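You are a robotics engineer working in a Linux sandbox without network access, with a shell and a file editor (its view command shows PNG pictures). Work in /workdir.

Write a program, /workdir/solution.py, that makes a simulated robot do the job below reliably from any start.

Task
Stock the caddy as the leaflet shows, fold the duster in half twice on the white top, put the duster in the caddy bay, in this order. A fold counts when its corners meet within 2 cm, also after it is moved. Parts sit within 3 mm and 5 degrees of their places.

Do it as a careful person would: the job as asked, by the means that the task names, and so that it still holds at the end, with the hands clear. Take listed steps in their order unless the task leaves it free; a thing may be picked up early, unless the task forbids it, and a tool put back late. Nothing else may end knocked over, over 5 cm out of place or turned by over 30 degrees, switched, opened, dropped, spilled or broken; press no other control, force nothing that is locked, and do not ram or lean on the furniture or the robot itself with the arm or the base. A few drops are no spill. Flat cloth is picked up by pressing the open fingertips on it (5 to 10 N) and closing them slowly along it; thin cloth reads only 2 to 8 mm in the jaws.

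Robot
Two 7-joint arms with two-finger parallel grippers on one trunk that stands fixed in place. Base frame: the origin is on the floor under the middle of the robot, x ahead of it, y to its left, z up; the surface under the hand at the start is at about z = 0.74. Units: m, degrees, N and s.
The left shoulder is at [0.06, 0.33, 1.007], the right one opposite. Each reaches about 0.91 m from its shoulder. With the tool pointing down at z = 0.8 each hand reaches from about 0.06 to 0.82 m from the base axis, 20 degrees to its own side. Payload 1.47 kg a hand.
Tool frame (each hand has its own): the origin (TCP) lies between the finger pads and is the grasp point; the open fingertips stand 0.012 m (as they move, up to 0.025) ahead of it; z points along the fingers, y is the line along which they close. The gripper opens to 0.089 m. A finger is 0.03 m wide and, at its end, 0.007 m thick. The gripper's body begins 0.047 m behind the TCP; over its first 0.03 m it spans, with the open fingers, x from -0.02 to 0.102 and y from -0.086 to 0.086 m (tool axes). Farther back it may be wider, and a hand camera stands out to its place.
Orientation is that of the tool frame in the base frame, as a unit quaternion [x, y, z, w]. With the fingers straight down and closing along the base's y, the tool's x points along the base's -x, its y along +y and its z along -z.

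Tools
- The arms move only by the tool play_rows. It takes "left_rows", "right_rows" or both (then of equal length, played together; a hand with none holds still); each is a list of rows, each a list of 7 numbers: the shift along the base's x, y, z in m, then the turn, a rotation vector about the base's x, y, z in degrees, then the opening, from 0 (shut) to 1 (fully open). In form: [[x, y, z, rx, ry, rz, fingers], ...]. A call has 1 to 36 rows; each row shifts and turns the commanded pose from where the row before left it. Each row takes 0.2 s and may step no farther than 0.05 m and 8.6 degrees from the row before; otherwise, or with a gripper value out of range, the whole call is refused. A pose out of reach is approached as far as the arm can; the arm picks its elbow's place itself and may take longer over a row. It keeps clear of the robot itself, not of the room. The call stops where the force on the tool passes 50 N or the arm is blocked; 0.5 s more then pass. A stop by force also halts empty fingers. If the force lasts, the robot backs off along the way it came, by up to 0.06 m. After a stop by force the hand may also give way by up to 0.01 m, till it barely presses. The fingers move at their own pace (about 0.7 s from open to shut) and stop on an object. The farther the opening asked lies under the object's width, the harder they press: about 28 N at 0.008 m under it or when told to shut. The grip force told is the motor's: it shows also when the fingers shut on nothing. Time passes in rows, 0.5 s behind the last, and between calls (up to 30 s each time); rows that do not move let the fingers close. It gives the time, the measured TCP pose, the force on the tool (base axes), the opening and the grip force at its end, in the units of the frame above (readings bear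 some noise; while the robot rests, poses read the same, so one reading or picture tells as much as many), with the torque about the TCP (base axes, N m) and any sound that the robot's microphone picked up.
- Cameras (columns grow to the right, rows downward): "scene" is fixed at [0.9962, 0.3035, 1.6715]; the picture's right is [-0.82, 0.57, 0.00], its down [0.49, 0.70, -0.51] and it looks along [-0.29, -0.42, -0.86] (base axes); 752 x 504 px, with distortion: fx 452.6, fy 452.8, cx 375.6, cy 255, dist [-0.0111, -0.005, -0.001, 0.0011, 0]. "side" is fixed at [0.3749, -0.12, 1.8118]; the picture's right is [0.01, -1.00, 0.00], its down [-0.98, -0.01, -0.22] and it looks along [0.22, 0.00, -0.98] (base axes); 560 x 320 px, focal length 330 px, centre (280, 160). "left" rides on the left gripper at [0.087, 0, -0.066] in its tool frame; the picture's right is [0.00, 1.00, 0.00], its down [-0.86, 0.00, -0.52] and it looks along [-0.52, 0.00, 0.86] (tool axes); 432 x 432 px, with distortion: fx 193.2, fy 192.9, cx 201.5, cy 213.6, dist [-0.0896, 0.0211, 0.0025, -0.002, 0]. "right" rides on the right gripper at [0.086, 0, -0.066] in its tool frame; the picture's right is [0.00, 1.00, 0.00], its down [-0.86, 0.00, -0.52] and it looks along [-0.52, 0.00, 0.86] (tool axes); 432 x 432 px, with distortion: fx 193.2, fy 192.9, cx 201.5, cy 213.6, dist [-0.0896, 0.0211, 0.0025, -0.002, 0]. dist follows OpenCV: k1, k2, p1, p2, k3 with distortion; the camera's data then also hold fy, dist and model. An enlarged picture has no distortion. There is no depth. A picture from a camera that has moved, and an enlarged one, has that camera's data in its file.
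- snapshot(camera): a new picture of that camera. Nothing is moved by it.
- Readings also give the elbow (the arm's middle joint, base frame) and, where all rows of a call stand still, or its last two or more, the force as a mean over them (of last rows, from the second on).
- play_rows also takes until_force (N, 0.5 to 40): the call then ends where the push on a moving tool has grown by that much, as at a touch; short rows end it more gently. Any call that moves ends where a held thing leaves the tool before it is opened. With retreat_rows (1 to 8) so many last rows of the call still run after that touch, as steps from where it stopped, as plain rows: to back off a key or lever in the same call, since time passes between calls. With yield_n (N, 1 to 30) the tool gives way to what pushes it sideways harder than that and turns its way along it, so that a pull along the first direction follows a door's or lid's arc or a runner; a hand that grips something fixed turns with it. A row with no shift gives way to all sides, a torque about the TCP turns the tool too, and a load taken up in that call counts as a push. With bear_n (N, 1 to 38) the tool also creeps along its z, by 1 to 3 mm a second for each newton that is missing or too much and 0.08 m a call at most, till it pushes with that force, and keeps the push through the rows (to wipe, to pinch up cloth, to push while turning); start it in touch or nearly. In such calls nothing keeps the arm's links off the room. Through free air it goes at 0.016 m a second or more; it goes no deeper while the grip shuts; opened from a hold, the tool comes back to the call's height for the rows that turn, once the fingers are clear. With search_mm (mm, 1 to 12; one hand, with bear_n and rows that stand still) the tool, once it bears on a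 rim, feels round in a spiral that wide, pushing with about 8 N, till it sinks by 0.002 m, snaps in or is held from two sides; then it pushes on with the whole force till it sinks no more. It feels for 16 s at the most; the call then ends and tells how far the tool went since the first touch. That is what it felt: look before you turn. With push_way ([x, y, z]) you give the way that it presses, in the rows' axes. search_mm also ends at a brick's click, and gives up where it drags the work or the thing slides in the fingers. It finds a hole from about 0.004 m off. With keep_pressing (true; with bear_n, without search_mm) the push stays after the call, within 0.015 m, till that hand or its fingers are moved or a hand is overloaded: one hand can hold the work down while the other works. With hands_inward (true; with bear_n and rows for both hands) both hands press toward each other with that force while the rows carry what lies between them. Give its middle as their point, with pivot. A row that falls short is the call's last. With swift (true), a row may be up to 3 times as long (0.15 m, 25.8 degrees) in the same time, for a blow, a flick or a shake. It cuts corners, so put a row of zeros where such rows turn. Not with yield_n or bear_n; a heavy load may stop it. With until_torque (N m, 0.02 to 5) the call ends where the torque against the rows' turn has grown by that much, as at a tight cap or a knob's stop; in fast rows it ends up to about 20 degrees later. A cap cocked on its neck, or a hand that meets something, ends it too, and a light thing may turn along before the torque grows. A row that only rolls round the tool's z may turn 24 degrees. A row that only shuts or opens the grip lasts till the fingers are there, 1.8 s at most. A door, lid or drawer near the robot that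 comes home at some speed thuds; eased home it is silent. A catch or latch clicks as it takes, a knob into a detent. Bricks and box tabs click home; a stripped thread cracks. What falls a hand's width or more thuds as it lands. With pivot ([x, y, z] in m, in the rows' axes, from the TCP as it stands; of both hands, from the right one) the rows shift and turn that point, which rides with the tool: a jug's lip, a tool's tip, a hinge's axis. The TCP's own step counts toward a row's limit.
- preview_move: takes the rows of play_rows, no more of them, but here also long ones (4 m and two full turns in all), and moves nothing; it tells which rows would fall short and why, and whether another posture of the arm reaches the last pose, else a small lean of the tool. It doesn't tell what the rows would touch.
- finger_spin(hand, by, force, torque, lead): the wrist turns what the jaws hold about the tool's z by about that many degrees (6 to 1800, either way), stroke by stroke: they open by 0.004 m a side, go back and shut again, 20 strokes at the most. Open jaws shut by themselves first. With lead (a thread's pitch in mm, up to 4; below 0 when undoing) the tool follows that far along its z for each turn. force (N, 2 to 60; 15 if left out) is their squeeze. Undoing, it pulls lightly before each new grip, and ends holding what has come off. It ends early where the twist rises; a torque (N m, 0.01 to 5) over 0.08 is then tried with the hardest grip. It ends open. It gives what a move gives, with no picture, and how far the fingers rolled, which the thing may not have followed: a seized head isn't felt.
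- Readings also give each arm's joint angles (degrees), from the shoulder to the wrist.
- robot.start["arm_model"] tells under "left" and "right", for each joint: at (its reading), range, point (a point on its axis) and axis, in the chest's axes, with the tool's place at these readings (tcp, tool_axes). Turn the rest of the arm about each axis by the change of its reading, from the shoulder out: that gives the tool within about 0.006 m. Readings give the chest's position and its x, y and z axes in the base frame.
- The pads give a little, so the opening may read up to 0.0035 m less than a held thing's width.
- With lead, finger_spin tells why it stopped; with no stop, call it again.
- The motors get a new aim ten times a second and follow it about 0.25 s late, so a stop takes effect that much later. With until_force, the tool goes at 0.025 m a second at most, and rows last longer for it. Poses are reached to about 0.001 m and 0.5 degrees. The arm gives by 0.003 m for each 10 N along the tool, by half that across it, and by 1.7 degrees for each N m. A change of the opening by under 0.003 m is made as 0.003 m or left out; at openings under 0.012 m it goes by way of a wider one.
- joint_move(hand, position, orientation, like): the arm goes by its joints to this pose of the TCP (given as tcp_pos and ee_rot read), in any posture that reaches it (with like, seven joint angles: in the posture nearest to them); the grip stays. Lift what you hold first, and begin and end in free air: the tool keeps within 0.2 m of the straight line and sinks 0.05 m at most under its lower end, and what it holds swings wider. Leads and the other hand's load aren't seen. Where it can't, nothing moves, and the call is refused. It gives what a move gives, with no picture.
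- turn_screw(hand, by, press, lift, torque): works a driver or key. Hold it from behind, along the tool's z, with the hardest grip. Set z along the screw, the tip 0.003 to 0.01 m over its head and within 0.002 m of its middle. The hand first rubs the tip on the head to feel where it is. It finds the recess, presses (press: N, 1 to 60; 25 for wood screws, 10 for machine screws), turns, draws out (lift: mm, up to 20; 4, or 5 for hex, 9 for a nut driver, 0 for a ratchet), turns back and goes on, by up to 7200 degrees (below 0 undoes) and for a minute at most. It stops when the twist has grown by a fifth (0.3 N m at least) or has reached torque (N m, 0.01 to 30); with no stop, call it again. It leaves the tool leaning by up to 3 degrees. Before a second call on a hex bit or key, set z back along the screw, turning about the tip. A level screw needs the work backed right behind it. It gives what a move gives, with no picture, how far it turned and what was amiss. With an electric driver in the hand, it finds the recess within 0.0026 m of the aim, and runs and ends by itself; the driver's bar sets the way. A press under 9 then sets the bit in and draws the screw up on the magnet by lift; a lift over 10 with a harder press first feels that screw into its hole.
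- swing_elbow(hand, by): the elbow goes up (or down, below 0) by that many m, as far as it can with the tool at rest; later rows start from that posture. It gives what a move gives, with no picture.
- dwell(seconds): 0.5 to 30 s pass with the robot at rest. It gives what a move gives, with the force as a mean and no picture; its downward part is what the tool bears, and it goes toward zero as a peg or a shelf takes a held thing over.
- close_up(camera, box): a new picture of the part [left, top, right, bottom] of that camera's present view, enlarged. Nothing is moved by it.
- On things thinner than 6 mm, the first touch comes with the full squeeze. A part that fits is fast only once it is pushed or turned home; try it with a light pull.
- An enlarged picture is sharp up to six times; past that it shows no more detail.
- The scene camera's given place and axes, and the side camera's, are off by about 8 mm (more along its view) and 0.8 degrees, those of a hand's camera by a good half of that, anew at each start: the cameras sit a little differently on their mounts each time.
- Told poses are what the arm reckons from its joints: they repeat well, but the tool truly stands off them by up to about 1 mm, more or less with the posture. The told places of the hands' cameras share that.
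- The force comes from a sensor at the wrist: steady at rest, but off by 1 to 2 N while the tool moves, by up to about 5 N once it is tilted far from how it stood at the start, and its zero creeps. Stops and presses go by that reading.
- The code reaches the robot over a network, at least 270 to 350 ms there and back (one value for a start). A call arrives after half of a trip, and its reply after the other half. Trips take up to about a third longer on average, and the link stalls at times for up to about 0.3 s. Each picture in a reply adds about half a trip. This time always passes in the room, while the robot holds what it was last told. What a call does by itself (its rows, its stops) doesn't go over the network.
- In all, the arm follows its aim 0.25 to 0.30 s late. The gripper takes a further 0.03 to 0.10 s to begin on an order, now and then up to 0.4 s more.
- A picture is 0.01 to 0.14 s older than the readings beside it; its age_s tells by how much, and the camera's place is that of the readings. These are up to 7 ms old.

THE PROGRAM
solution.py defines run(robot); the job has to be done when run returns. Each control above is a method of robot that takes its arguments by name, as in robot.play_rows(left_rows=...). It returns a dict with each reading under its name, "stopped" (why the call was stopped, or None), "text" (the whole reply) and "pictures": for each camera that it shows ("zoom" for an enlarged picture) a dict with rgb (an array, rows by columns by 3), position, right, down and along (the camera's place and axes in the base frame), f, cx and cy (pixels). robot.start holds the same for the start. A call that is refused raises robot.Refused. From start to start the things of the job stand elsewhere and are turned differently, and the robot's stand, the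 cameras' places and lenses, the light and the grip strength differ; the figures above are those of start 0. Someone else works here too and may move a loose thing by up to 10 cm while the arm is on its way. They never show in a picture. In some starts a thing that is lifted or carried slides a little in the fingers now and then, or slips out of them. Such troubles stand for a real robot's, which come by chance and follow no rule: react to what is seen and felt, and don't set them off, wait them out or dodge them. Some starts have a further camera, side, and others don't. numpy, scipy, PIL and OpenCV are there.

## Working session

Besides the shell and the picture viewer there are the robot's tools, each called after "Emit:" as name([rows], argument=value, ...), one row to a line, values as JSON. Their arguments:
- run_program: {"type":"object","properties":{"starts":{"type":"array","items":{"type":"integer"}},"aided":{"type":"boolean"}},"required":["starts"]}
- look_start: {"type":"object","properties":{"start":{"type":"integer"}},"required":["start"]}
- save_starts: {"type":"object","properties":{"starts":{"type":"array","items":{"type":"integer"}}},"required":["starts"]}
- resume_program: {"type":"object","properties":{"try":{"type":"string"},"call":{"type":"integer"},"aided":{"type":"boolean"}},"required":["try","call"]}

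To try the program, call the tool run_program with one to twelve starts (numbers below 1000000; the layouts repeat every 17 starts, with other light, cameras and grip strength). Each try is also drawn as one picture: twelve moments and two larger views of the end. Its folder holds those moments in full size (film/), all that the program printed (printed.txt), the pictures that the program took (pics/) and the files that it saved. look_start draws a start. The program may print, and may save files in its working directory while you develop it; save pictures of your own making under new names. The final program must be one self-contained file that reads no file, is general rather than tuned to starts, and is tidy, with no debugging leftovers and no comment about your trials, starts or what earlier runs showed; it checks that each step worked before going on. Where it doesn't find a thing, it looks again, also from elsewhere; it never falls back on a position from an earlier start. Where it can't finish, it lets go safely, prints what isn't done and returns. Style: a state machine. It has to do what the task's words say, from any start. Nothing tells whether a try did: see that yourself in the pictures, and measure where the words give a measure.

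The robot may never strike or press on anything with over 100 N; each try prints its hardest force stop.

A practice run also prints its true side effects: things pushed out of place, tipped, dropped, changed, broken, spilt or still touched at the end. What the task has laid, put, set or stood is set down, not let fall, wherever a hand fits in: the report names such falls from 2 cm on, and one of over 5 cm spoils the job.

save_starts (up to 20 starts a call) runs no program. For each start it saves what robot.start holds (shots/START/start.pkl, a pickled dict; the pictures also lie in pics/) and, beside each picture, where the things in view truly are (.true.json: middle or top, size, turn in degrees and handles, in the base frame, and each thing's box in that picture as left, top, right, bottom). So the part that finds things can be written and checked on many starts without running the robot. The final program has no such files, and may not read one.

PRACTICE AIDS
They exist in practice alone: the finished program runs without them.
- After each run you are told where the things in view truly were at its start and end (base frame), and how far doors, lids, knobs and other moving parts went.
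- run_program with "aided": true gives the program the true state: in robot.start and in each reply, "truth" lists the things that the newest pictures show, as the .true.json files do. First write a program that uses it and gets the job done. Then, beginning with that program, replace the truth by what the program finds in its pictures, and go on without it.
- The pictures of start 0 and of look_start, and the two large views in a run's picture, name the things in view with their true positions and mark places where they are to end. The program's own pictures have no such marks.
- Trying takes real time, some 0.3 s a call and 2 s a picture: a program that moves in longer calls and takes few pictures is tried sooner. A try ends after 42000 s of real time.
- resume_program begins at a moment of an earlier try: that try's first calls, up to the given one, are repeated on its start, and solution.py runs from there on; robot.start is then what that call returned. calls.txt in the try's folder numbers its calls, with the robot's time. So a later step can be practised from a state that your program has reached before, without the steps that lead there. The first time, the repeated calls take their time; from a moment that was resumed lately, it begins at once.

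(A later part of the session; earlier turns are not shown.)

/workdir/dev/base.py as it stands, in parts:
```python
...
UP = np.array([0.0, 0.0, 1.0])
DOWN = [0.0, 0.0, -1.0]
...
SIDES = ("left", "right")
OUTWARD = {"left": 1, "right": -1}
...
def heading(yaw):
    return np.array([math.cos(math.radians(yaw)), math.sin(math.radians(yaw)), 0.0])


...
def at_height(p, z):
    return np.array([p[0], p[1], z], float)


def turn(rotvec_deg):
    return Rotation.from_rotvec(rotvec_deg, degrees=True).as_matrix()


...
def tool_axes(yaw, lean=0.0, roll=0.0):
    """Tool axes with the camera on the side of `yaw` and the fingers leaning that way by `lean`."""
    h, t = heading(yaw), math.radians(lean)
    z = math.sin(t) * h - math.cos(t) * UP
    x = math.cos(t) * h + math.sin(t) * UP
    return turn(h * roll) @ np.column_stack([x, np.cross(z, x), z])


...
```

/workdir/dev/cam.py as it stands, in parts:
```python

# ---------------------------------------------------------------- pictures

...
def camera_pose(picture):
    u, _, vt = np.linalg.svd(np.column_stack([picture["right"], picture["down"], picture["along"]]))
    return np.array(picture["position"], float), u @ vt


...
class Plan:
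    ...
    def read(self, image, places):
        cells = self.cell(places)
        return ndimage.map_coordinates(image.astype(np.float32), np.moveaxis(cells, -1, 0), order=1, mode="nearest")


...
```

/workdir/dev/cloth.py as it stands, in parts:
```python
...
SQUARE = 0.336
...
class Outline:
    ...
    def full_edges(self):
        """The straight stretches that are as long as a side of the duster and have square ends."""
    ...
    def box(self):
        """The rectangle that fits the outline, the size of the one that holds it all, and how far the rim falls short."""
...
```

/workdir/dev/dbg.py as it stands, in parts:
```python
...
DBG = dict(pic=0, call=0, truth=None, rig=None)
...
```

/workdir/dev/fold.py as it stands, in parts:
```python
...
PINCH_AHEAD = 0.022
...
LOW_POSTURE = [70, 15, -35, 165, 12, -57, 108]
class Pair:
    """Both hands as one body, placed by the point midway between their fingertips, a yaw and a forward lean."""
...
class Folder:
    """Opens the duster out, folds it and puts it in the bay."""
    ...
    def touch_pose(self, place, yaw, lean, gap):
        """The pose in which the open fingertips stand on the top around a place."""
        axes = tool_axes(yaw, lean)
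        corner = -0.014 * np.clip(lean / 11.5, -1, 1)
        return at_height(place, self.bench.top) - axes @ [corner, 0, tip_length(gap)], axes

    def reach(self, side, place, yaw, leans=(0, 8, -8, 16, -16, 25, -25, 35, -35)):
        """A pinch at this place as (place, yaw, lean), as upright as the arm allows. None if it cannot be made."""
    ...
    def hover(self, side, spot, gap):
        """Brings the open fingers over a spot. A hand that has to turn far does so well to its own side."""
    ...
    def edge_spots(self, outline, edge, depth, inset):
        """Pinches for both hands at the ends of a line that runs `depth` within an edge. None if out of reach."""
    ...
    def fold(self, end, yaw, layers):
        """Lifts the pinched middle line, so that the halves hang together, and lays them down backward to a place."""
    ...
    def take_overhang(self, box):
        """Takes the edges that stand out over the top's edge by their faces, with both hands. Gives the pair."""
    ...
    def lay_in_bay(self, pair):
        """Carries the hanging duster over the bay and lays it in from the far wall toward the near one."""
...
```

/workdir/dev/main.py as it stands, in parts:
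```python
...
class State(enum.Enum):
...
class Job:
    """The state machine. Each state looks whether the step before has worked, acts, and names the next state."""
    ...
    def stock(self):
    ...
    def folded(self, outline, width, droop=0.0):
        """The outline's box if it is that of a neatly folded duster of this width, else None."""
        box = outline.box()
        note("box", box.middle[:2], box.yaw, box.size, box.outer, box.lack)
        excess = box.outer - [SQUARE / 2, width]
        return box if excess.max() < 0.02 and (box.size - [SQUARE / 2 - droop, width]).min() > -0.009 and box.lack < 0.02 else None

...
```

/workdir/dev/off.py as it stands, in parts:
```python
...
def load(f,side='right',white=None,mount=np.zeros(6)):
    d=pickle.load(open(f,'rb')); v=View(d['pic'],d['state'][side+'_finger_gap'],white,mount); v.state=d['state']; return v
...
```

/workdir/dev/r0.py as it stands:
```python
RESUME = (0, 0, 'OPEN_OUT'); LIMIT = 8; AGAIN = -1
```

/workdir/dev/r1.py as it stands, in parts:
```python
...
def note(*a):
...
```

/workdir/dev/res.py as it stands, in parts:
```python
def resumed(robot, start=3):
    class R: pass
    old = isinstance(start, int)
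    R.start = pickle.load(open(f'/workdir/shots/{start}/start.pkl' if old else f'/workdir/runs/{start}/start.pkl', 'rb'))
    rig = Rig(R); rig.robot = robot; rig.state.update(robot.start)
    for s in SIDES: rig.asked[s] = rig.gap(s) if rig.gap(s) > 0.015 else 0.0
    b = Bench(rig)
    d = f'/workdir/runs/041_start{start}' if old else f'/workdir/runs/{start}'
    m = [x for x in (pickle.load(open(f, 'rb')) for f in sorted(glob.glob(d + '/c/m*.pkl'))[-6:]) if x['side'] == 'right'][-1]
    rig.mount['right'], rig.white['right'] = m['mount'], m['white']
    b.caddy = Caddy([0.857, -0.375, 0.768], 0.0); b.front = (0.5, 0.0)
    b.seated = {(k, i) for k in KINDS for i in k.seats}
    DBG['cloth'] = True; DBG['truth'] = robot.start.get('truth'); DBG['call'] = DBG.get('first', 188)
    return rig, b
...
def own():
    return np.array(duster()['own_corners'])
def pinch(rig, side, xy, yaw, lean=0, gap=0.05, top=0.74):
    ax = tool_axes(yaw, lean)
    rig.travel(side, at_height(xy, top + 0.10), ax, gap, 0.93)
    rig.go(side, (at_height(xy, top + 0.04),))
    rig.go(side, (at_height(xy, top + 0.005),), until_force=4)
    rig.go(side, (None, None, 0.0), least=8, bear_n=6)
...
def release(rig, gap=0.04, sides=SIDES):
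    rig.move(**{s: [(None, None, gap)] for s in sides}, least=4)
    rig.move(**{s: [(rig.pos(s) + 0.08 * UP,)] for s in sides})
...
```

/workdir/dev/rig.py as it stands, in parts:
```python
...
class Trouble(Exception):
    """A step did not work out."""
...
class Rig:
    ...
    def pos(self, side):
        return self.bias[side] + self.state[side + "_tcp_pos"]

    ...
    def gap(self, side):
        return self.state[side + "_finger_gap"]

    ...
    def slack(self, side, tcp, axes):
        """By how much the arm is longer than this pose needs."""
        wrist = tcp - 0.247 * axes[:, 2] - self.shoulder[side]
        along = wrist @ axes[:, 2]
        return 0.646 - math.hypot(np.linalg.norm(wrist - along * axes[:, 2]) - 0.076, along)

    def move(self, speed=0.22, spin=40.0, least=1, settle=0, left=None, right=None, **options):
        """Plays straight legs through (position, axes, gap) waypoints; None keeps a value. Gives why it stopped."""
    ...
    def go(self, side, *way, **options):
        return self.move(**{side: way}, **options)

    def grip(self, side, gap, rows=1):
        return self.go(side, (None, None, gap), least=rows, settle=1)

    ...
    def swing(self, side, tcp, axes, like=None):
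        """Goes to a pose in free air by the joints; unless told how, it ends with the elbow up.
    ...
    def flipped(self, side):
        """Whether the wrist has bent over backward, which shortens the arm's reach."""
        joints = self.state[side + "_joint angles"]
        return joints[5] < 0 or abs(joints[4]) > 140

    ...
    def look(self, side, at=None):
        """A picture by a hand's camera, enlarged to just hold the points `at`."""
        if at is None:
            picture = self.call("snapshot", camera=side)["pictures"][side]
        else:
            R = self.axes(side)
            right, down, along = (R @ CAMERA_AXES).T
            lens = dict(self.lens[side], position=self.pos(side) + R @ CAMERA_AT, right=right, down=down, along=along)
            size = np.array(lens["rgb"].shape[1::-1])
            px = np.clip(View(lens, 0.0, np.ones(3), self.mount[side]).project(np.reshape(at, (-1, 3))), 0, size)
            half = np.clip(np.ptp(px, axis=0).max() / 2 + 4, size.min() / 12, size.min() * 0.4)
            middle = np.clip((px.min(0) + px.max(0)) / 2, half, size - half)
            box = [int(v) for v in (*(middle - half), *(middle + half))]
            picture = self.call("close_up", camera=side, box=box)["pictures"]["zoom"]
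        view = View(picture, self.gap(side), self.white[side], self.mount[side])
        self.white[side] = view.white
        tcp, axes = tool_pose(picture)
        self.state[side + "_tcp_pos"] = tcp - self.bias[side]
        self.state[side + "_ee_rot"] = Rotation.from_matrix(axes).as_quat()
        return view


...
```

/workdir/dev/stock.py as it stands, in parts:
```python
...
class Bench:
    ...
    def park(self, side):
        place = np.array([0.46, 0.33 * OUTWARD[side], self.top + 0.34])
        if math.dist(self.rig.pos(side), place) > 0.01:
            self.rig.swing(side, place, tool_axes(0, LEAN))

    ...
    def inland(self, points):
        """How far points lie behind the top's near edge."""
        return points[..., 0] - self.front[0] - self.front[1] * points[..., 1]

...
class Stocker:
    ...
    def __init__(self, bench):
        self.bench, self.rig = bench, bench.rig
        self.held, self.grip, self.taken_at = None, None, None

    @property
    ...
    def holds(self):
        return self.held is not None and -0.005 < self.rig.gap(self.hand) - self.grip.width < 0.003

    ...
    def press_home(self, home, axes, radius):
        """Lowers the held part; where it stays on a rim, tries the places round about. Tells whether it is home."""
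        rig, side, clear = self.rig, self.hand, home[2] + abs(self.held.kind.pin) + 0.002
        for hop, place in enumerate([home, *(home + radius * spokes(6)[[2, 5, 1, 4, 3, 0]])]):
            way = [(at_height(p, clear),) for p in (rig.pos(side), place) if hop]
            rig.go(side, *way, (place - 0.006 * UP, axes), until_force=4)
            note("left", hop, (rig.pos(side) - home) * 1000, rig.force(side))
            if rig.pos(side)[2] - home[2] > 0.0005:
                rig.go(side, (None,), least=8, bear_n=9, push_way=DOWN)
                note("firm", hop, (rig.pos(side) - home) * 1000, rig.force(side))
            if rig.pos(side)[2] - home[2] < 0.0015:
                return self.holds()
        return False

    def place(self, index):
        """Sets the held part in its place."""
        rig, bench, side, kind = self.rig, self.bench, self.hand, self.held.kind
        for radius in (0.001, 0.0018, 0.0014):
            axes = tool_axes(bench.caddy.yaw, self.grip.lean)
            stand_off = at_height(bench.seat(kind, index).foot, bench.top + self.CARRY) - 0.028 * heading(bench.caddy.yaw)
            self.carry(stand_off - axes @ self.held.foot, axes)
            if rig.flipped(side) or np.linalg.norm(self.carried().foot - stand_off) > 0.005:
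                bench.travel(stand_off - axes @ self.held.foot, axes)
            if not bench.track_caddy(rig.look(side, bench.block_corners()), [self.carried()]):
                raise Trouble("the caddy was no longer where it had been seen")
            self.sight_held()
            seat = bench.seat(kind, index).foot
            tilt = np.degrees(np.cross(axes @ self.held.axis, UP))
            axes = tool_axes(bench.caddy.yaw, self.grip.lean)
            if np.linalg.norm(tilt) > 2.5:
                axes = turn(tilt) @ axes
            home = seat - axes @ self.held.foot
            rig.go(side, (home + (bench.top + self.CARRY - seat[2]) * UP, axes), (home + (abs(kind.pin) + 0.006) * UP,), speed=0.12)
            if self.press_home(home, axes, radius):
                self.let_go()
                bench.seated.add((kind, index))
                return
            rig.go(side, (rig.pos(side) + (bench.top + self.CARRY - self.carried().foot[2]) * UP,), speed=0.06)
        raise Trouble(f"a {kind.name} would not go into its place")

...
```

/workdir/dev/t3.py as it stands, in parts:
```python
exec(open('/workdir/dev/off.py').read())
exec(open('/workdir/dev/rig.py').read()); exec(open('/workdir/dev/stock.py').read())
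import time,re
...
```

Emit:
run_program(starts=[38,40,36,37], aided=true)

```text
start 38: the program ran to its end; ended at 399 s after 232 calls; force stops 0; side effects: none; picture: runs/047_start38/film.png
truly, at the start (base frame, m): spare capacitor middle [0.636, -0.142, 0.766], turned -112.0 degrees; spare capacitor middle [0.608, -0.211, 0.766], turned -108.0 degrees; spare capacitor middle [0.57, -0.075, 0.766], turned -87.0 degrees; spare capacitor middle [0.752, -0.113, 0.766], turned -59.0 degrees; spare capacitor middle [0.695, -0.098, 0.766], turned -87.0 degrees; spare bearing middle [0.571, -0.146, 0.745], turned -111.0 degrees; spare bearing middle [0.701, -0.045, 0.745], turned -53.0 degrees; spare bearing middle [0.632, -0.068, 0.745], turned -124.0 degrees; rubber bobbin middle [0.562, 0.015, 0.753], turned -125.0 degrees; rubber bobbin middle [0.689, -0.184, 0.753], turned -107.0 degrees; duster middle [0.671, 0.211, 0.761], its own corners [[0.72, 0.25, 0.741], [0.786, 0.159, 0.742], [0.646, 0.246, 0.792], [0.588, 0.315, 0.744]], 22% lying open; white top top [0.845, -0.065, 0.74], turned -90.0 degrees; caddy bay top [0.649, -0.375, 0.746], turned -90.0 degrees
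truly, at the end (base frame, m): spare capacitor middle [0.854, -0.422, 0.772], turned -119.0 degrees; spare capacitor middle [0.853, -0.325, 0.772], turned -115.0 degrees; spare capacitor middle [0.854, -0.374, 0.772], turned -98.0 degrees; spare capacitor middle [0.854, -0.47, 0.772], turned -65.0 degrees; spare capacitor middle [0.853, -0.277, 0.772], turned -98.0 degrees; spare bearing middle [0.794, -0.277, 0.773], turned -118.0 degrees; spare bearing middle [0.795, -0.326, 0.773], turned -73.0 degrees; spare bearing middle [0.795, -0.374, 0.773], turned -136.0 degrees; rubber bobbin middle [0.796, -0.421, 0.781], turned -137.0 degrees; rubber bobbin middle [0.797, -0.47, 0.781], turned -108.0 degrees; duster middle [0.671, 0.211, 0.761], its own corners [[0.72, 0.25, 0.741], [0.786, 0.159, 0.742], [0.646, 0.246, 0.792], [0.588, 0.315, 0.744]], 22% lying open; white top top [0.845, -0.065, 0.74], turned -90.0 degrees; caddy bay top [0.646, -0.375, 0.746], turned -89.0 degrees; wooden caddy middle [0.707, -0.375, 0.769], turned -89.0 degrees
STOCK: the fingers did not close on the part
Done: the caddy is stocked and the duster lies folded in its bay.

start 40: the program ran to its end; ended at 349 s after 191 calls; force stops 0; side effects: none; picture: runs/047_start40/film.png
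truly, at the start (base frame, m): spare capacitor middle [0.542, -0.207, 0.766], turned -85.0 degrees; spare capacitor middle [0.588, -0.213, 0.766], turned -94.0 degrees; spare capacitor middle [0.668, -0.069, 0.766], turned -91.0 degrees; spare capacitor middle [0.686, 0.042, 0.766], turned -109.0 degrees; spare capacitor middle [0.692, -0.143, 0.766], turned -90.0 degrees; spare bearing middle [0.584, -0.136, 0.745], turned -94.0 degrees; spare bearing middle [0.642, -0.127, 0.745], turned -71.0 degrees; spare bearing middle [0.702, -0.014, 0.745], turned -74.0 degrees; rubber bobbin middle [0.587, -0.027, 0.753], turned -70.0 degrees; rubber bobbin middle [0.656, -0.2, 0.753], turned -76.0 degrees; duster middle [0.671, 0.211, 0.761], its own corners [[0.72, 0.25, 0.741], [0.786, 0.159, 0.742], [0.646, 0.246, 0.792], [0.588, 0.315, 0.744]], 22% lying open; white top top [0.845, -0.065, 0.74], turned -90.0 degrees; caddy bay top [0.649, -0.375, 0.746], turned -90.0 degrees
truly, at the end (base frame, m): spare capacitor middle [0.858, -0.471, 0.772], turned -96.0 degrees; spare capacitor middle [0.857, -0.326, 0.772], turned -101.0 degrees; spare capacitor middle [0.858, -0.423, 0.772], turned -104.0 degrees; spare capacitor middle [0.858, -0.279, 0.772], turned -125.0 degrees; spare capacitor middle [0.858, -0.375, 0.772], turned -97.0 degrees; spare bearing middle [0.799, -0.278, 0.773], turned -104.0 degrees; spare bearing middle [0.8, -0.327, 0.773], turned -77.0 degrees; spare bearing middle [0.8, -0.375, 0.773], turned -83.0 degrees; rubber bobbin middle [0.799, -0.422, 0.781], turned -80.0 degrees; rubber bobbin middle [0.8, -0.471, 0.781], turned -84.0 degrees; duster middle [0.671, 0.211, 0.761], its own corners [[0.72, 0.25, 0.741], [0.786, 0.159, 0.742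], [0.646, 0.246, 0.792], [0.588, 0.315, 0.744]], 22% lying open; white top top [0.845, -0.065, 0.74], turned -90.0 degrees; caddy bay top [0.65, -0.375, 0.746], turned -90.0 degrees; wooden caddy middle [0.711, -0.375, 0.769], turned -90.0 degrees
Done: the caddy is stocked and the duster lies folded in its bay.

start 36: the program ran to its end; ended at 331 s after 181 calls; force stops 0; side effects: none; picture: runs/047_start36/film.png
truly, at the start (base frame, m): spare capacitor middle [0.63, -0.081, 0.766], turned -117.0 degrees; spare capacitor middle [0.622, -0.154, 0.766], turned -89.0 degrees; spare capacitor middle [0.704, -0.001, 0.766], turned -84.0 degrees; spare capacitor middle [0.651, 0.044, 0.766], turned -57.0 degrees; spare capacitor middle [0.758, -0.216, 0.766], turned -73.0 degrees; spare bearing middle [0.546, -0.13, 0.745], turned -67.0 degrees; spare bearing middle [0.695, -0.066, 0.745], turned -104.0 degrees; spare bearing middle [0.767, -0.116, 0.745], turned -64.0 degrees; rubber bobbin middle [0.574, -0.046, 0.753], turned -102.0 degrees; rubber bobbin middle [0.702, -0.204, 0.753], turned -101.0 degrees; duster middle [0.671, 0.211, 0.761], its own corners [[0.72, 0.25, 0.741], [0.786, 0.159, 0.742], [0.646, 0.246, 0.792], [0.588, 0.315, 0.744]], 22% lying open; white top top [0.845, -0.065, 0.74], turned -90.0 degrees; caddy bay top [0.649, -0.375, 0.746], turned -90.0 degrees
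truly, at the end (base frame, m): spare capacitor middle [0.857, -0.471, 0.772], turned -132.0 degrees; spare capacitor middle [0.857, -0.375, 0.772], turned -96.0 degrees; spare capacitor middle [0.857, -0.423, 0.772], turned -97.0 degrees; spare capacitor middle [0.857, -0.327, 0.772], turned -74.0 degrees; spare capacitor middle [0.857, -0.278, 0.772], turned -77.0 degrees; spare bearing middle [0.799, -0.279, 0.773], turned -79.0 degrees; spare bearing middle [0.799, -0.327, 0.773], turned -116.0 degrees; spare bearing middle [0.798, -0.374, 0.773], turned -76.0 degrees; rubber bobbin middle [0.799, -0.471, 0.781], turned -116.0 degrees; rubber bobbin middle [0.799, -0.422, 0.781], turned -105.0 degrees; duster middle [0.671, 0.211, 0.761], its own corners [[0.72, 0.25, 0.741], [0.786, 0.159, 0.742], [0.646, 0.246, 0.792], [0.588, 0.315, 0.744]], 22% lying open; white top top [0.845, -0.065, 0.74], turned -90.0 degrees; caddy bay top [0.65, -0.375, 0.746], turned -90.0 degrees; wooden caddy middle [0.71, -0.375, 0.769], turned -90.0 degrees
Done: the caddy is stocked and the duster lies folded in its bay.

start 37: the program ran to its end; ended at 360 s after 198 calls; force stops 0; side effects: none; picture: runs/047_start37/film.png
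truly, at the start (base frame, m): spare capacitor middle [0.548, -0.193, 0.766], turned -87.0 degrees; spare capacitor middle [0.653, -0.166, 0.766], turned -114.0 degrees; spare capacitor middle [0.678, 0.064, 0.766], turned -128.0 degrees; spare capacitor middle [0.766, -0.102, 0.766], turned -54.0 degrees; spare capacitor middle [0.764, -0.191, 0.766], turned -120.0 degrees; spare bearing middle [0.706, -0.071, 0.745], turned -85.0 degrees; spare bearing middle [0.596, -0.124, 0.745], turned -72.0 degrees; spare bearing middle [0.54, -0.128, 0.745], turned -92.0 degrees; rubber bobbin middle [0.624, -0.019, 0.753], turned -110.0 degrees; rubber bobbin middle [0.822, -0.156, 0.753], turned -71.0 degrees; duster middle [0.671, 0.211, 0.761], its own corners [[0.72, 0.25, 0.741], [0.786, 0.159, 0.742], [0.646, 0.246, 0.792], [0.588, 0.315, 0.744]], 22% lying open; white top top [0.845, -0.065, 0.74], turned -90.0 degrees; caddy bay top [0.649, -0.375, 0.746], turned -90.0 degrees
truly, at the end (base frame, m): spare capacitor middle [0.856, -0.422, 0.772], turned -93.0 degrees; spare capacitor middle [0.857, -0.47, 0.772], turned -120.0 degrees; spare capacitor middle [0.857, -0.375, 0.772], turned -146.0 degrees; spare capacitor middle [0.857, -0.327, 0.772], turned -62.0 degrees; spare capacitor middle [0.856, -0.279, 0.772], turned -122.0 degrees; spare bearing middle [0.799, -0.327, 0.773], turned -97.0 degrees; spare bearing middle [0.799, -0.278, 0.773], turned -79.0 degrees; spare bearing middle [0.798, -0.374, 0.773], turned -104.0 degrees; rubber bobbin middle [0.798, -0.422, 0.781], turned -125.0 degrees; rubber bobbin middle [0.799, -0.47, 0.781], turned -76.0 degrees; duster middle [0.671, 0.211, 0.761], its own corners [[0.72, 0.25, 0.741], [0.786, 0.159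, 0.742], [0.646, 0.246, 0.792], [0.588, 0.315, 0.744]], 22% lying open; white top top [0.845, -0.065, 0.74], turned -90.0 degrees; caddy bay top [0.65, -0.375, 0.746], turned -90.0 degrees; wooden caddy middle [0.71, -0.375, 0.769], turned -90.0 degrees
STOCK: something slipped out of the fingers
Done: the caddy is stocked and the duster lies folded in its bay.
```

```bash
cd /workdir/dev; for r in 38 40 36 37; do echo "== $r"; ./ll 047_start$r "# left|# firm|TROUBLE" 260 | sed -E 's/\] \[.*//; s/\[//; s/(\.[0-9])[0-9]+/\1/g' | tr '\n' ';' | sed 's/ # //g; s/left 0/\nleft 0/g' | grep -E "firm|TROU"; done; grep -B6 "did not close" ../runs/047_start38/log.txt | sed -E 's/ +/ /g' | cut -c1-200; grep -E "^1(0[0-9]|1[0-9]|2[0-9]) " ../runs/046_start41/log.txt | grep -v pic | sed -E 's/ +/ /g; s/F\[[^]]*\]//' | cut -c1-150 | tail -22
```

```text
== 38
left 0 -.1 .1 1.1;firm 0  .1 -.2 1.0;
left 0 -.5 .0 20.4;firm 0 -.3 -.0 -.0;
left 0 -.3 -.3 20.0 ;firm 0 -.5 -.3 -.6 ;
left 0 -.0 .1 21.2;firm 0  .5 -.0 21.5;left 1 -.7 .2 21.2;firm 1 -1.3 .2 -.3;TROUBLE the fingers did not close on the part;
left 0 -.6 .4 13.4;firm 0  .4 -.2 12.1;left 1 -.9 -.0 3.7;firm 1 -1.0 .4 -2.0;
left 0  .4 .1 13.8 ;firm 0  1.6 -.6 11.2 ;left 1 -.0 -.2 12.8 ;firm 1 -.5 -.2 7.0 ;left 2 -1.6 .0 7.0 ;firm 2 -1.4 -.1 6.7 ;left 3 -.8 .0 8.0 ;firm 3 -1.6 -.1 6.6 ;left 4 -1.6 -.1 6.7 ;firm 4 -1.8 -.1 6.3 ;left 5 -1.7 -.2 6.6 ;firm 5 -1.9 -.0 5.9 ;left 6 -1.8 -.0 6.3 ;firm 6 -1.9 -.1 5.5 ;
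left 0 -.1 -.5 2.1;firm 0 -.0 -.5 .7;
left 0 -.1 -.0 13.7;firm 0  .7 -.2 13.1;left 1 -1.4 .1 -.1;
left 0 -.3 -.0 27.2 ;firm 0 -.2 -.3 27.1 ;left 1 -.8 .6 23.0 ;firm 1 -.8 .6 -1.4 ;
left 0 -.5 -.1 25.9;firm 0 -.5 .0 -1.7;
== 40
left 0  .0 .1 20.6 ;firm 0  .4 .2 21.6 ;left 1 -.7 .2 -.1 ;
left 0  .9 .7 21.8;firm 0  .5 .5 21.7;left 1 -1.2 -.6 21.2;firm 1 -.5 .1 .1;
left 0  .0 -.0 20.3;firm 0  .0 .0 -.5;
left 0  .2 .3 15.1;firm 0  .3 .1 14.9;left 1 -1.3 .5 -1.1;
left 0  .1 .4 13.2 ;firm 0  .2 -.0 -1.2 ;
left 0  .4 .2 14.7;firm 0  .0 -.2 -1.5;
left 0 -.2 -.1 26.5;firm 0 -.3 .1 -2.0;
left 0  .1 -.1 26.0;firm 0 -.0 .3 -1.8;
== 36
left 0  .2 .6 20.5;firm 0  .2 .4 -.5;
left 0  .0 .1 20.4;firm 0 -.2 .3 -.5;
left 0 -.4 .1 13.7;firm 0  .4 -.0 13.5;left 1 -.6 .0 -1.1;
left 0 -.3 .6 26.1;firm 0 -.2 -.1 -1.7;
left 0 -.1 -.5 25.9;firm 0  .0 -.1 -1.8;
== 37
left 0  .1 .1 20.3;firm 0  .3 .0 20.6;left 1 -.6 .8 -1.0;
left 0  .3 -.0 -1.1 ;TROUBLE something slipped out of the fingers;
left 0  .4 .1 15.0;firm 0  .4 -.0 2.2;left 1 -.4 .1 2.0;firm 1 -.7 .1 1.1;
left 0  .5 .2 26.6;firm 0  .3 -.0 -1.6;
111 play_ t186.9/147 |r[ 0.5686 -0.1448 0.8548] F[0.5 0.5 0.2] g43.5/0 J[38, 12, -20, 136, -21, 3, 31] 
112 play_ t187.9/147 |r[ 0.567 -0.1465 0.8324] F[ 0.3 0.1 -0.4] g43.5/0 J[39, 16, -22, 137, -22, -2, 32] 
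113 pic right 
 # last look [ 0.1657 -0.6323 -0. ] 1.0
114 play_ t191.7/150 |r[ 0.5686 -0.1463 0.7698] F[ 0.3 0.3 -0.3] g43.5/0 J[39, 27, -22, 136, -21, -11, 33] 
115 play_ t193.6/151 |r[ 0.5685 -0.1462 0.7701] F[0.2 0.6 0.6] g22.0/0 J[40, 27, -22, 135, -20, -10, 33] 
 # TROUBLE the fingers did not close on the part
101 play_ t178.0/199 |r[ 0.5192 -0.0987 0.9693]  g88.4/0 J[6, -7, 24, 134, -25, 28, 49] 
103 play_ t184.0/206 |r[0.459 0.0034 0.853 ]  g88.4/0 J[10, 10, 24, 140, -36, 1, 29] 
105 play_ t188.6/211 |r[ 0.6184 -0.1989 0.9689]  g88.4/0 J[-8, 4, 22, 124, -20, 24, 29] 
107 play_ t191.1/213 |r[ 0.6193 -0.0006 0.9681]  g88.4/0 J[10, 21, 28, 101, -42, 42, 62] 
109 play_ t193.4/215 |r[ 0.5176 -0.1001 0.9678]  g88.4/0 J[2, -7, 27, 134, -24, 28, 49] 
111 play_ t196.9/217 |r[0.539 0.159 0.9691]  g88.4/0 J[28, 33, 32, 83, -50, 58, 77] 
113 play_ t200.8/221 |r[ 0.7575 -0.0791 0.9689]  g88.4/0 J[1, 40, 30, 76, -42, 46, 44] 
115 play_ t203.9/223 |r[ 0.7585 -0.3609 0.9687]  g88.4/0 J[-35, 32, 39, 93, -30, 34, 16] 
117 play_ t206.7/226 |r[ 0.6582 -0.5607 0.9685]  g88.4/0 J[-71, 25, 52, 107, -13, 30, -16] 
119 play_ t210.1/229 |r[ 0.5592 -0.381 0.9683]  g88.4/0 J[-71, -21, 63, 137, 47, 29, -41] 
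121 play_ t237.3/272 |r[ 0.6287 -0.3404 0.8537]  g88.4/0 J[-131, -24, 134, 126, 61, 13, -47] 
123 play_ t239.9/276 |r[ 0.6379 -0.3411 0.8528]  g88.4/0 J[-133, -26, 135, 124, 63, 14, -48] 
125 play_ t241.6/277 |r[ 0.6285 -0.3411 0.8538]  g88.4/0 J[-132, -24, 135, 126, 64, 12, -49] 
127 play_ t244.9/281 |r[ 0.6872 -0.3416 0.8538]  g40.3/0 J[-147, -48, 131, 82, 37, 67, -35] 
128 play_ t246.9/282 |r[ 0.6872 -0.3399 0.8332]  g40.3/0 J[-148, -49, 133, 83, 38, 65, -35] 
```

```bash
cd /workdir/dev; python3 - <<'E'
def sub(f,a,b):
    s=open(f).read(); assert a in s,(f,a); open(f,'w').write(s.replace(a,b,1))
sub('rig.py','''"""Whether the wrist has bent over backward, which shortens the arm's reach."""''','''"""Whether the wrist or the shoulder has gone over backward, which shortens the arm's reach."""''')
sub('rig.py',"return joints[5] < 0 or abs(joints[4]) > 140","return joints[5] < 0 or abs(joints[4]) > 140 or (joints[1] < 0 and abs(joints[2]) > 110)")
sub('stock.py',"        self.held, self.grip, self.taken_at = None, None, None\n","        self.held, self.grip, self.taken_at, self.misjudged = None, None, None, np.zeros(3)\n")
sub('stock.py',"""                return self.holds()
        return False
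""","""                self.misjudged = np.clip(self.misjudged + 0.6 * (place - home), -0.001, 0.001)
                return self.holds()
        return False
""")
sub('stock.py',"home = seat - axes @ self.held.foot","home = seat - axes @ self.held.foot + self.misjudged")
E
cat > f2.py <<'E'
import sys,glob,re,numpy as np
for d in sorted(sum((glob.glob(f'/workdir/runs/{r}*') for r in sys.argv[1:]),[])):
    L=open(d+'/log.txt').read().split('\n'); 
    idx=[i for i,l in enumerate(L) if '# STATE' in l]+[len(L)]
    for a,b in zip(idx,idx[1:]):
        seg=L[a:b]
        if 'FOLD_TWICE' not in seg[0] or not any('lifted' in l or 'VARIANT gap2' in l for l in seg): continue
        def true(l): 
            m=re.search(r'TRUE (\[[^]]*\])',l); return eval(m.group(1)) if m else None
        before=[true(l) for l in seg if 'outline' in l][0]
        var=[l.split()[-1] for l in seg if 'VARIANT' in l]
        gaps=[np.round(1e3*np.array(eval(l.split('gaps')[1])),1).tolist() for l in seg if '# gaps' in l]
        def cs(tag):
            for l in seg:
                if '# '+tag in l:
                    c=np.array(eval(l[l.index('[[') :])); return [int(round(1e3*(z-.74))) for z in c[:,2]], true(l)[-1]
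        after=next((true(l) for l in L[b:] if '# outline' in l),None)
        call=next(l.split()[0] for l in seg if l[:1].isdigit())
        print(d[-11:],call,before[:2],var,gaps,'lift',cs('lifted'),'hang',cs('hanging'),'->',after and after[-1],[l[12:40] for l in seg if 'TROUBLE' in l] or '')
E
python3 f2.py 045 044 043
```

```text
043_start12 320 [44, 162] ['0.078'] [[4.0, 4.5]] lift ([57, 94, 51, 53], 152) hang ([55, 39, 44, 53], 109) -> 99 
043_start12 576 [19, 156] ['0.078'] [[3.2, 3.2]] lift ([52, 66, 49, 51], 139) hang ([49, 76, 17, 45], 131) -> 121 
043_start13 258 [2, 7] ['0.036'] [[6.0, 3.1], [3.9]] lift ([54, 29, 26, 51], 43) hang ([48, 26, 28, 57], 50) -> 35 
043_start13 403 [5, 10] ['0.078'] [[6.5, 3.9]] lift ([30, 52, 52, 50], 46) hang ([27, 46, 43, 54], 43) -> 32 
043_start13 556 [7, 9] ['0.078'] [[3.9, 4.4]] lift ([53, 56, 31, 52], 58) hang ([61, 48, 25, 57], 73) -> 31 
043_start14 376 [6, 8] ['0.036'] [[2.7, 2.4], [4.4, 4.0]] lift ([50, 29, 30, 49], 34) hang ([43, 25, 26, 55], 44) -> 30 
043_start14 523 [26, 164] ['0.05'] [[3.6, 2.7], [3.2]] lift ([55, 54, 53, 46], 123) hang ([58, 50, 30, 51], 116) -> 77 
043_start14 829 [47, 153] ['0.078'] [[3.6, 2.7], [2.7], [4.4]] lift ([75, 153, 106, 133], 145) hang ([39, 161, 107, 132], 176) -> 152 
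043_start15 313 [158, 158] ['0.064'] [[6.8, 2.7], [3.1], [4.8]] lift ([111, 46, 45, 127], 202) hang ([106, 42, 54, 122], 204) -> 190 
043_start15 569 [18, 44] ['0.036'] [] lift None hang None -> 352 ['the duster was no longer whe']
043_start15 580 [18, 44] ['0.078'] [] lift None hang None -> 352 ['the duster was no longer whe']
043_start15 591 [18, 44] ['0.036'] [] lift None hang None -> 352 ['the duster was no longer whe']
043_start15 712 [3, 36] ['0.05'] [[3.7, 2.7], [4.8]] lift ([27, 80, 50, 28], 74) hang ([32, 78, 64, 39], 65) -> 85 
043_start16 578 [20, 159] ['0.064'] [[4.0, 3.5]] lift ([44, 56, 52, 69], 147) hang ([39, 61, 62, 45], 116) -> 114 
043_start21 294 [100, 147] ['0.036'] [[4.0, 2.5], [2.5], [2.5]] lift None hang None -> 270 ['the fingers did not get hold']
043_start23 267 [3, 5] ['0.05'] [[4.3, 2.4], [4.3]] lift ([32, 52, 50, 30], 39) hang ([29, 46, 60, 37], 54) -> 38 
043_start23 545 [18, 142] ['0.078'] [[5.2, 7.6]] lift ([57, 55, 53, 48], 114) hang ([45, 43, 56, 57], 86) -> 80 
043_start25 248 [3, 9] ['0.036'] [[2.1, 2.5], [4.0, 4.0]] lift ([31, 51, 52, 33], 58) hang ([26, 44, 59, 37], 61) -> 30 
043_start25 394 [4, 20] ['0.036'] [[2.1, 2.5], [2.9, 4.0], [3.2]] lift ([50, 33, 36, 63], 47) hang ([54, 35, 27, 54], 41) -> 37 
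043_start26 309 [7, 14] ['0.036'] [[2.3, 2.3], [3.7, 2.8], [3.2]] lift ([2, 5, 72, 69], 121) hang ([1, 1, 66, 78], 144) -> 147 
043_start26 585 [2, 17] ['0.05'] [[4.4, 3.9]] lift ([34, 27, 25, 57], 36) hang ([29, 26, 25, 56], 39) -> 29 
043_start28 347 [41, 161] ['0.05'] [[2.3, 2.9], [4.0, 2.9], [2.9]] lift None hang None -> 288 ['the fingers did not get hold']
043_start28 616 [6, 11] ['0.05'] [[4.0, 2.9], [4.0]] lift ([40, 77, 60, 41], 56) hang ([35, 80, 47, 33], 70) -> 52 
/043_start4 428 [5, 6] ['0.078'] [[5.9, 4.3]] lift ([50, 48, 28, 45], 46) hang ([59, 55, 25, 41], 52) -> 29 
/043_start4 629 [8, 8] ['0.064'] [[3.6, 7.3]] lift ([35, 48, 2, 11], 95) hang ([31, 54, 2, 1], 108) -> 118 
/043_start6 441 [40, 142] ['0.05'] [[4.7, 2.9], [3.6]] lift ([41, 95, 54, 54], 80) hang ([20, 102, 56, 47], 119) -> 61 
/044_start7 260 [4, 4] ['0.05'] [[4.2, 4.6]] lift ([31, 35, 33, 35], 42) hang ([25, 26, 38, 34], 47) -> 9 
045_start31 269 [2, 4] ['0.05'] [[2.0, 5.2]] lift ([27, 29, 32, 31], 49) hang ([25, 25, 39, 28], 58) -> 14 
045_start31 577 [5, 5] ['0.05'] [[2.0, 3.2]] lift ([41, 36, 30, 47], 66) hang ([33, 33, 27, 47], 54) -> 22 
045_start32 252 [3, 7] ['0.05'] [[4.1, 4.3]] lift ([36, 44, 38, 39], 61) hang ([30, 34, 44, 40], 51) -> 12 
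045_start33 282 [4, 4] ['0.05'] [[4.1, 6.7]] lift ([24, 33, 31, 25], 34) hang ([21, 28, 34, 23], 39) -> 16 
045_start33 449 [6, 7] ['0.05'] [[2.4, 2.7]] lift ([31, 1, 1, 31], 134) hang ([25, 1, 1, 37], 204) -> 223 
045_start33 664 [8, 8] ['0.044'] [[3.5, 2.4]] lift ([40, 45, 1, 1], 110) hang ([30, 47, 1, 1], 134) -> 121 
045_start34 328 [4, 4] ['0.05'] [[3.2, 2.9]] lift ([31, 1, 5, 30], 152) hang ([37, 1, 7, 25], 216) -> 215 
045_start34 527 [4, 6] ['0.044'] [[6.1, 2.5]] lift ([31, 33, 1, 1], 124) hang ([26, 40, 1, 1], 179) -> 158 
045_start34 702 [11, 27] ['0.05'] [[2.2, 3.2]] lift ([7, 35, 42, 1], 136) hang ([1, 39, 37, 1], 195) -> 228 
045_start35 260 [2, 5] ['0.044'] [[2.3, 5.3]] lift ([28, 33, 34, 30], 59) hang ([23, 28, 40, 29], 57) -> 11 
045_start35 465 [5, 17] ['0.044'] [[2.3, 2.3]] lift ([29, 4, 1, 37], 134) hang ([39, 1, 1, 33], 204) -> 228 
045_start35 638 [4, 14] ['0.044'] [[2.1, 2.3]] lift ([1, 33, 34, 11], 133) hang ([1, 38, 25, 11], 190) -> 228 
045_start36 362 [4, 6] ['0.05'] [[4.5, 2.9]] lift ([1, 1, 33, 34], 81) hang ([1, 1, 37, 27], 116) -> 120 
045_start36 481 [5, 13] ['0.05'] [[1.9, 2.9]] lift ([1, 1, 35, 30], 80) hang ([1, 4, 28, 35], 176) -> 132 
045_start36 660 [7, 11] ['0.044'] [[2.9, 2.4]] lift ([1, 35, 33, 1], 141) hang ([1, 30, 40, 1], 205) -> 228 
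045_start37 339 [11, 12] ['0.05'] [[3.5, 2.8]] lift ([1, 1, 34, 34], 117) hang ([1, 1, 28, 38], 129) -> 140 
045_start37 452 [3, 17] ['0.044'] [[3.8, 2.8]] lift ([1, 43, 34, 1], 102) hang ([1, 39, 43, 1], 154) -> 123 
045_start37 786 [13, 18] ['0.044'] [[2.4, 2.4]] lift ([1, 33, 33, 2], 189) hang ([1, 42, 28, 2], 218) -> 247 
045_start39 478 [3, 4] ['0.044'] [[4.3, 3.5]] lift ([29, 42, 38, 31], 67) hang ([28, 31, 43, 35], 68) -> 12 
```

```bash
cd /workdir/dev; for r in 31 32 33 35 39; do awk -v r=$r '/^[0-9]/{c=$1} /STATE FOLD_ONCE/{s=c} /VARIANT f1/{printf "%s:%s ", r, s}' ../runs/045_start$r/log.txt; done; echo; grep -E "^(6(1[0-9]|2[0-9]|3[0-9]|4[0-9])) " ../runs/045_start31/log.txt | grep -E "\|l" | sed -E 's/ +/ /g; s/F\[[^]]*\]//g' | cut -c1-200 | tail -5; grep -A16 "STATE STOW" ../runs/044_start7/log.txt | grep -E "joint|\|l" | sed -E 's/ +/ /g; s/F\[[^]]*\]//g' | cut -c1-200 | tail -3;  sed -E 's/ +/ /g; s/F\[[^]]*\]//g' ../runs/044_start7/log.txt | grep -B22 "STATE CHECK_BAY" | cut -c1-190 | grep -v pic
```

```text
31:249 31:557 32:232 33:262 33:429 33:644 35:240 35:445 35:618 35:768 39:458 
644 play_ t1586.5/3614 |l[0.4677 0.052 0.754 ]  g4.8/25 J[63, 57, -16, 143, 23, -78, 120] |r[ 0.4667 -0.0906 0.7529]  g8.8/7 J[74, 59, -25, 147, 31, -70, 128] 
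645 play_ t1590.8/3642 |l[0.5952 0.0526 0.9462]  g4.0/22 J[58, 22, -29, 138, 5, -43, 108] |r[ 0.5952 -0.089 0.9486]  g4.4/28 J[74, 24, -46, 141, 13, -41, 109] 
646 play_ t1595.7/3671 |l[ 0.6922 -0.2877 0.9473]  g4.0/22 J[59, 72, -30, 51, 21, -5, 115] |r[ 0.688 -0.4314 0.948 ]  g4.4/28 J[15, 32, -43, 123, -44, -50, 134] 
648 play_ t1601.9/3713 |l[ 0.5939 -0.288 0.7847]  g3.6/22 J[50, 64, 0, 66, 17, 8, 115] |r[ 0.593 -0.4305 0.7865]  g4.4/28 J[-46, 27, 27, 132, -40, -2, 106] 
649 play_ t1608.7/3756 |l[ 0.5941 -0.2876 0.7842]  g22.4/0 J[50, 64, 0, 66, 17, 9, 115] |r[ 0.5927 -0.4304 0.7861]  g22.0/0 J[-46, 27, 27, 132, -40, -2, 106] 
339 play_ t687.9/933 |l[0.4696 0.0517 0.7519]  g45.2/0 J[62, 57, -16, 143, 23, -77, 120] |r[ 0.4696 -0.0896 0.7521]  g45.2/0 J[73, 58, -24, 147, 30, -70, 128] 
340 play_ t705.1/1006 |l[0.4701 0.0516 0.7532]  g6.8/4 J[63, 57, -16, 143, 23, -77, 120] |r[ 0.471 -0.0894 0.7549]  g4.6/26 J[74, 58, -25, 147, 31, -70, 128] 
341 play_ t709.4/1031 |l[0.598 0.0525 0.9479]  g4.6/28 J[57, 22, -28, 138, 5, -43, 108] |r[ 0.5957 -0.09 0.9467]  g4.6/26 J[72, 23, -44, 141, 13, -40, 107] 
330 play_ t669.4/920 |r[ 0.5058 -0.0179 0.9783]  g88.9/0 J[30, 0, 10, 123, -32, 37, 62] 
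 # outline 0.24 True [ 0.5545 -0.0202] TRUE [6, 7, 8, 10, 12, 12]
 # box [ 0.555 -0.0204] -0.525 [0.1625 0.1666] [0.166 0.172] 0.0052
332 joint t673.1/923 |r[ 0.4597 -0.3291 1.0806]  g88.9/0 J[7, -38, -5, 143, -6, 45, 5] 
333 play_ t675.2/924 |l[0.4609 0.3304 1.0795]  g69.5/0 J[6, -38, -5, 143, -6, 45, 4] |r[ 0.459 -0.33 1.0804]  g69.5/0 J[7, -38, -6, 143, -6, 45, 4] 
334 joint t678.3/926 |l[0.4589 0.1176 0.9 ]  g69.5/0 J[64, 11, -30, 167, 9, -57, 107] 
335 joint t681.4/927 |r[ 0.4566 -0.1552 0.901 ]  g69.5/0 J[76, 9, -40, 169, 20, -55, 101] 
336 play_ t683.4/929 |l[0.4512 0.0523 0.8187]  g69.5/0 J[69, 42, -21, 153, 23, -73, 119] |r[ 0.4513 -0.0896 0.8185]  g69.5/0 J[78, 43, -27, 156, 31, -67, 121] 
337 play_ t685.3/930 |l[0.4518 0.0523 0.7437]  g69.5/0 J[64, 58, -15, 144, 25, -79, 121] |r[ 0.4504 -0.0904 0.7446]  g69.5/0 J[75, 60, -22, 148, 33, -73, 129] 
338 play_ t686.4/930 |l[0.4699 0.0524 0.7464]  g69.9/0 J[62, 58, -16, 142, 23, -77, 121] |r[ 0.4697 -0.0893 0.7463]  g69.5/0 J[73, 59, -24, 146, 31, -70, 128] 
339 play_ t687.9/933 |l[0.4696 0.0517 0.7519]  g45.2/0 J[62, 57, -16, 143, 23, -77, 120] |r[ 0.4696 -0.0896 0.7521]  g45.2/0 J[73, 58, -24, 147, 30, -70, 128] 
340 play_ t705.1/1006 |l[0.4701 0.0516 0.7532]  g6.8/4 J[63, 57, -16, 143, 23, -77, 120] |r[ 0.471 -0.0894 0.7549]  g4.6/26 J[74, 58, -25, 147, 31, -70, 128] 
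 # gaps [0.0068, 0.0046]
341 play_ t709.4/1031 |l[0.598 0.0525 0.9479]  g4.6/28 J[57, 22, -28, 138, 5, -43, 108] |r[ 0.5957 -0.09 0.9467]  g4.6/26 J[72, 23, -44, 141, 13, -40, 107] 
342 play_ t714.3/1059 |l[ 0.6921 -0.2889 0.9467]  g4.6/28 J[60, 72, -31, 50, 21, -5, 115] |r[ 0.6891 -0.4312 0.9476]  g4.6/26 J[15, 33, -43, 122, -44, -50, 134] 
 # over bay TRUE [4, 5, 8, 10, 10, 13] [[0.696, -0.284, 0.944], [0.704, -0.288, 0.94], [0.7, -0.277, 0.945], [0.698, -0.281, 0.944]]
344 play_ t720.1/1089 |l[ 0.5955 -0.2892 0.7865]  g4.6/27 J[52, 65, -2, 65, 18, 8, 116] |r[ 0.592 -0.4312 0.7857]  g4.6/26 J[-55, 31, 34, 129, -59, 1, 120] 
345 play_ t727.0/1123 |l[ 0.5947 -0.287 0.7846]  g21.7/0 J[51, 65, -2, 66, 18, 8, 116] |r[ 0.5923 -0.4318 0.7863]  g22.0/0 J[-55, 31, 34, 129, -59, 1, 120] 
346 play_ t729.7/1131 |l[ 0.5707 -0.2553 0.9103]  g21.7/0 J[53, 42, -4, 84, 19, 13, 116] |r[ 0.5642 -0.4353 0.9196]  g22.0/0 J[-106, 25, 91, 136, -36, 21, 100] 
347 joint t733.0/1133 |l[0.4601 0.331 1.0792]  g21.7/0 J[7, -38, -6, 143, -6, 45, 4] 
348 joint t736.2/1135 |r[ 0.4583 -0.3298 1.0806]  g22.0/0 J[6, -39, -5, 143, -6, 45, 4] 
 # STATE CHECK_BAY 736.2
```

```bash
cd /workdir/dev; cat > x20.py <<'E'

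def shot(rig, tag, cam='scene'):
    p = rig.robot.start['pictures'].get(cam) or SCENE
    q = (np.array([0.56, 0.06, 0.79]) - SCENE['position']); z = q @ SCENE['along']
    u, v = SCENE['cx'] + SCENE['f'] * (q @ SCENE['right']) / z, SCENE['cy'] + SCENE['f'] * (q @ SCENE['down']) / z
    h = SCENE['f'] * 0.23 / z; H, W = SCENE['rgb'].shape[:2]
    u, v = np.clip(u, h, W - h), np.clip(v, h, H - h)
    rig.call('close_up', camera='scene', box=[int(u - h), int(v - h), int(u + h), int(v + h)])
    c = own(); D = sorted(round(1e3 * math.dist(p, q)) for p, q in itertools.combinations(c, 2))
    note('SHOT', DBG['pic'], tag, D, np.round(1e3 * (c - [0.4965, 0, 0.74])).astype(int).tolist())
def halve(self):
    pair, yaw = Pair(self.rig), self.square_on
    pair.half -= 0.001
    lifted = at_height(pair.middle - 0.02 * heading(yaw), self.bench.top + 0.185)
    pair.carry((pair.middle + 0.03 * UP, pair.yaw, 0), (lifted, pair.yaw, 20), speed=0.08)
    aside, depth = 0.08, 0.108
    pair.carry((self.place(-0.035, aside, 0.18), yaw, 20), (self.place(-0.04, aside, 0.1), yaw, 10), speed=0.08, spin=25)
    shot(self.rig, 'f1 hang')
    end = self.place(depth, aside, 0.013)
    lean = next((l for l in range(-35, 0, 5) if min(self.rig.slack(s, *pair.pose(s, end + 0.01 * UP, yaw, l)) for s in SIDES) > 0.005), 0)
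    note('lean', lean)
    pair.carry((self.place(0.035, aside, 0.05), yaw, lean / 2), (self.place(depth - 0.007, aside, 0.022), yaw, lean), (end, yaw, lean), speed=0.07)
    shot(self.rig, 'f1 down')
    rig = self.rig
    rig.move(**{side: [(None, None, 0.03)] for side in SIDES}, least=4)
    rig.move(**{side: [(rig.pos(side) + 0.03 * UP + 0.012 * heading(yaw),), (rig.pos(side) + 0.09 * UP,)] for side in SIDES}, speed=0.06)
    for side in SIDES: self.bench.park(side)
    self.seen_at = end[1]
    shot(self.rig, 'f1 laid')
Folder.halve = halve
def edge_pose(self, side, point, splay, lean=65):
    axes = turn([0, 0, self.square_on]) @ turn([0, -lean, 0]) @ tool_axes(90 * OUTWARD[side], -splay)
    return point - PINCH_AHEAD * axes[:, 2], axes
Folder.edge_pose = edge_pose
def quarter(self, outline, box):
    rig, near, far, yaw = self.rig, self.other, self.main, self.square_on
    way = heading(box.yaw)
    crest = box.middle + (box.size[0] / 2 - 0.015) * way
    spot = self.reach(far, crest, box.yaw, (0, 4, 8, 12, 16, 20))
    rim = crest - (SQUARE / 2 - 0.015) * way
    aside = (rim[1] - self.centre) * self.out + OFFSET
    note('spot', spot, aside, self.bench.inland(rim))
    self.hover(far, spot, 0.044)
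    rig.go(near, (None, None, 0.07))
    rig.swing(near, *self.edge_pose(near, self.place(-0.02, aside + 0.065, 0.15), 20, 60), LOW_POSTURE)
    for depth, height in ((-0.026, 0.07), (-0.026, -0.005), (-0.008, -0.003)):
        if rig.go(near, self.edge_pose(near, self.place(depth, aside, height), SPLAY), speed=0.1):
            raise Trouble("the hand did not get to the top's edge")
    self.disturbed = True
    rig.go(near, (rig.pos(near) + 0.006 * UP, None, 0.045), least=3)
    rig.grip(near, 0.0, 6)
    note('gaps', [rig.gap(near)])
    tcp, axes = self.touch_pose(*spot, 0.044)
    rig.go(far, (tcp + 0.008 * UP, axes), speed=0.1)
    rig.go(far, (None,), least=3, bear_n=8, push_way=DOWN)
    rig.go(far, (None, None, 0.0), least=5, settle=2, bear_n=8, push_way=DOWN)
    rig.go(far, (rig.pos(far) + 0.008 * UP,), settle=2)
    note('gaps', [rig.gap(far)])
    shot(rig, 'f2 held')
    tips = {s: rig.pos(s) + PINCH_AHEAD * rig.axes(s)[:, 2] for s in SIDES}
    axes = {s: rig.axes(s) for s in SIDES}
    side_way = self.out * heading(yaw + 90)
    def pose(shift, height, roll):
        R = turn(heading(yaw) * roll * self.out) @ axes[far]
        return {near: (at_height(tips[near] + shift * side_way, self.bench.top + height + 0.004 * (height > 0.03)) - PINCH_AHEAD * axes[near][:, 2], axes[near]),
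                far: (at_height(tips[far] + shift * side_way, self.bench.top + height) - PINCH_AHEAD * R[:, 2], R)}
    def carry(*steps, **kw):
        poses = [pose(*s) for s in steps]
        stopped = rig.move(**{s: [p[s] for p in poses] for s in SIDES}, **kw)
        note('carry', stopped, [rig.gap(s) for s in SIDES])
    carry((0, 0.04, 0), (0, 0.185, 25), (0.06, 0.185, 45), speed=0.08, spin=25, settle=3)
    shot(rig, 'f2 hang')
    carry((0.045, 0.165, 45), (-0.05, 0.125, 48), (-0.15, 0.036, 50), (-0.175, 0.02, 50), speed=0.08)
    shot(rig, 'f2 down')
    rig.grip(near, 0.012, 3)
    rig.go(near, (rig.pos(near) - 0.04 * heading(yaw),), speed=0.04)
    rig.go(near, (rig.pos(near) + [0, 0.05 * self.out, 0.12],), speed=0.1)
    self.release([far], 0.024, 0.06)
    self.bench.park(near)
    self.seen_at = tips[near][1] - 0.1 * self.out
    shot(rig, 'f2 laid')
Folder.quarter = quarter
OFFSET, SPLAY = 0.02, 10
def fold_once(self):
    folder, outline = self.folder, self.look()
    for edge in outline.full_edges():
        spots = folder.edge_spots(outline, edge, SQUARE / 2, 0.013)
        if spots and edge.inward[0] > 0.95:
            folder.pinch(outline, spots, 0.044)
            folder.halve()
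            return State.FOLD_TWICE
    return State.DONE
def fold_twice(self):
    outline = self.look()
    self.folded(outline, SQUARE)
    self.folder.quarter(outline, outline.box())
    return State.STOW
def stow(self):
    outline = self.look(0.006)
    self.folded(outline, SQUARE / 2)
    pair = self.folder.take_overhang(outline.box())
    self.folder.lay_in_bay(pair)
    self.folded(self.look(0.012), SQUARE / 2)
    return State.DONE
Job.fold_once, Job.fold_twice, Job.stow = fold_once, fold_twice, stow
Job.recover = lambda self: State.DONE
_resumed = resumed
def resumed(robot, start):
    global SCENE
    SCENE = pickle.load(open(f'/workdir/runs/{start}/start.pkl', 'rb'))['pictures']['scene']
    return _resumed(robot, start)
E
cat > gx <<'E'
#!/bin/bash
# gx run call STATE file
cd /workdir/dev; echo "RESUME = ('$1', $2, '$3'); LIMIT = ${5:-8}; AGAIN = 0" > r0.py
./mk base.py cam.py caddy.py parts.py rig.py stock.py cloth.py fold.py main.py dbg.py res.py r0.py r1.py $4
E
chmod +x gx; ./gx 045_start31 249 FOLD_ONCE x20.py
```

```text
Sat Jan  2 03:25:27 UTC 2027
```

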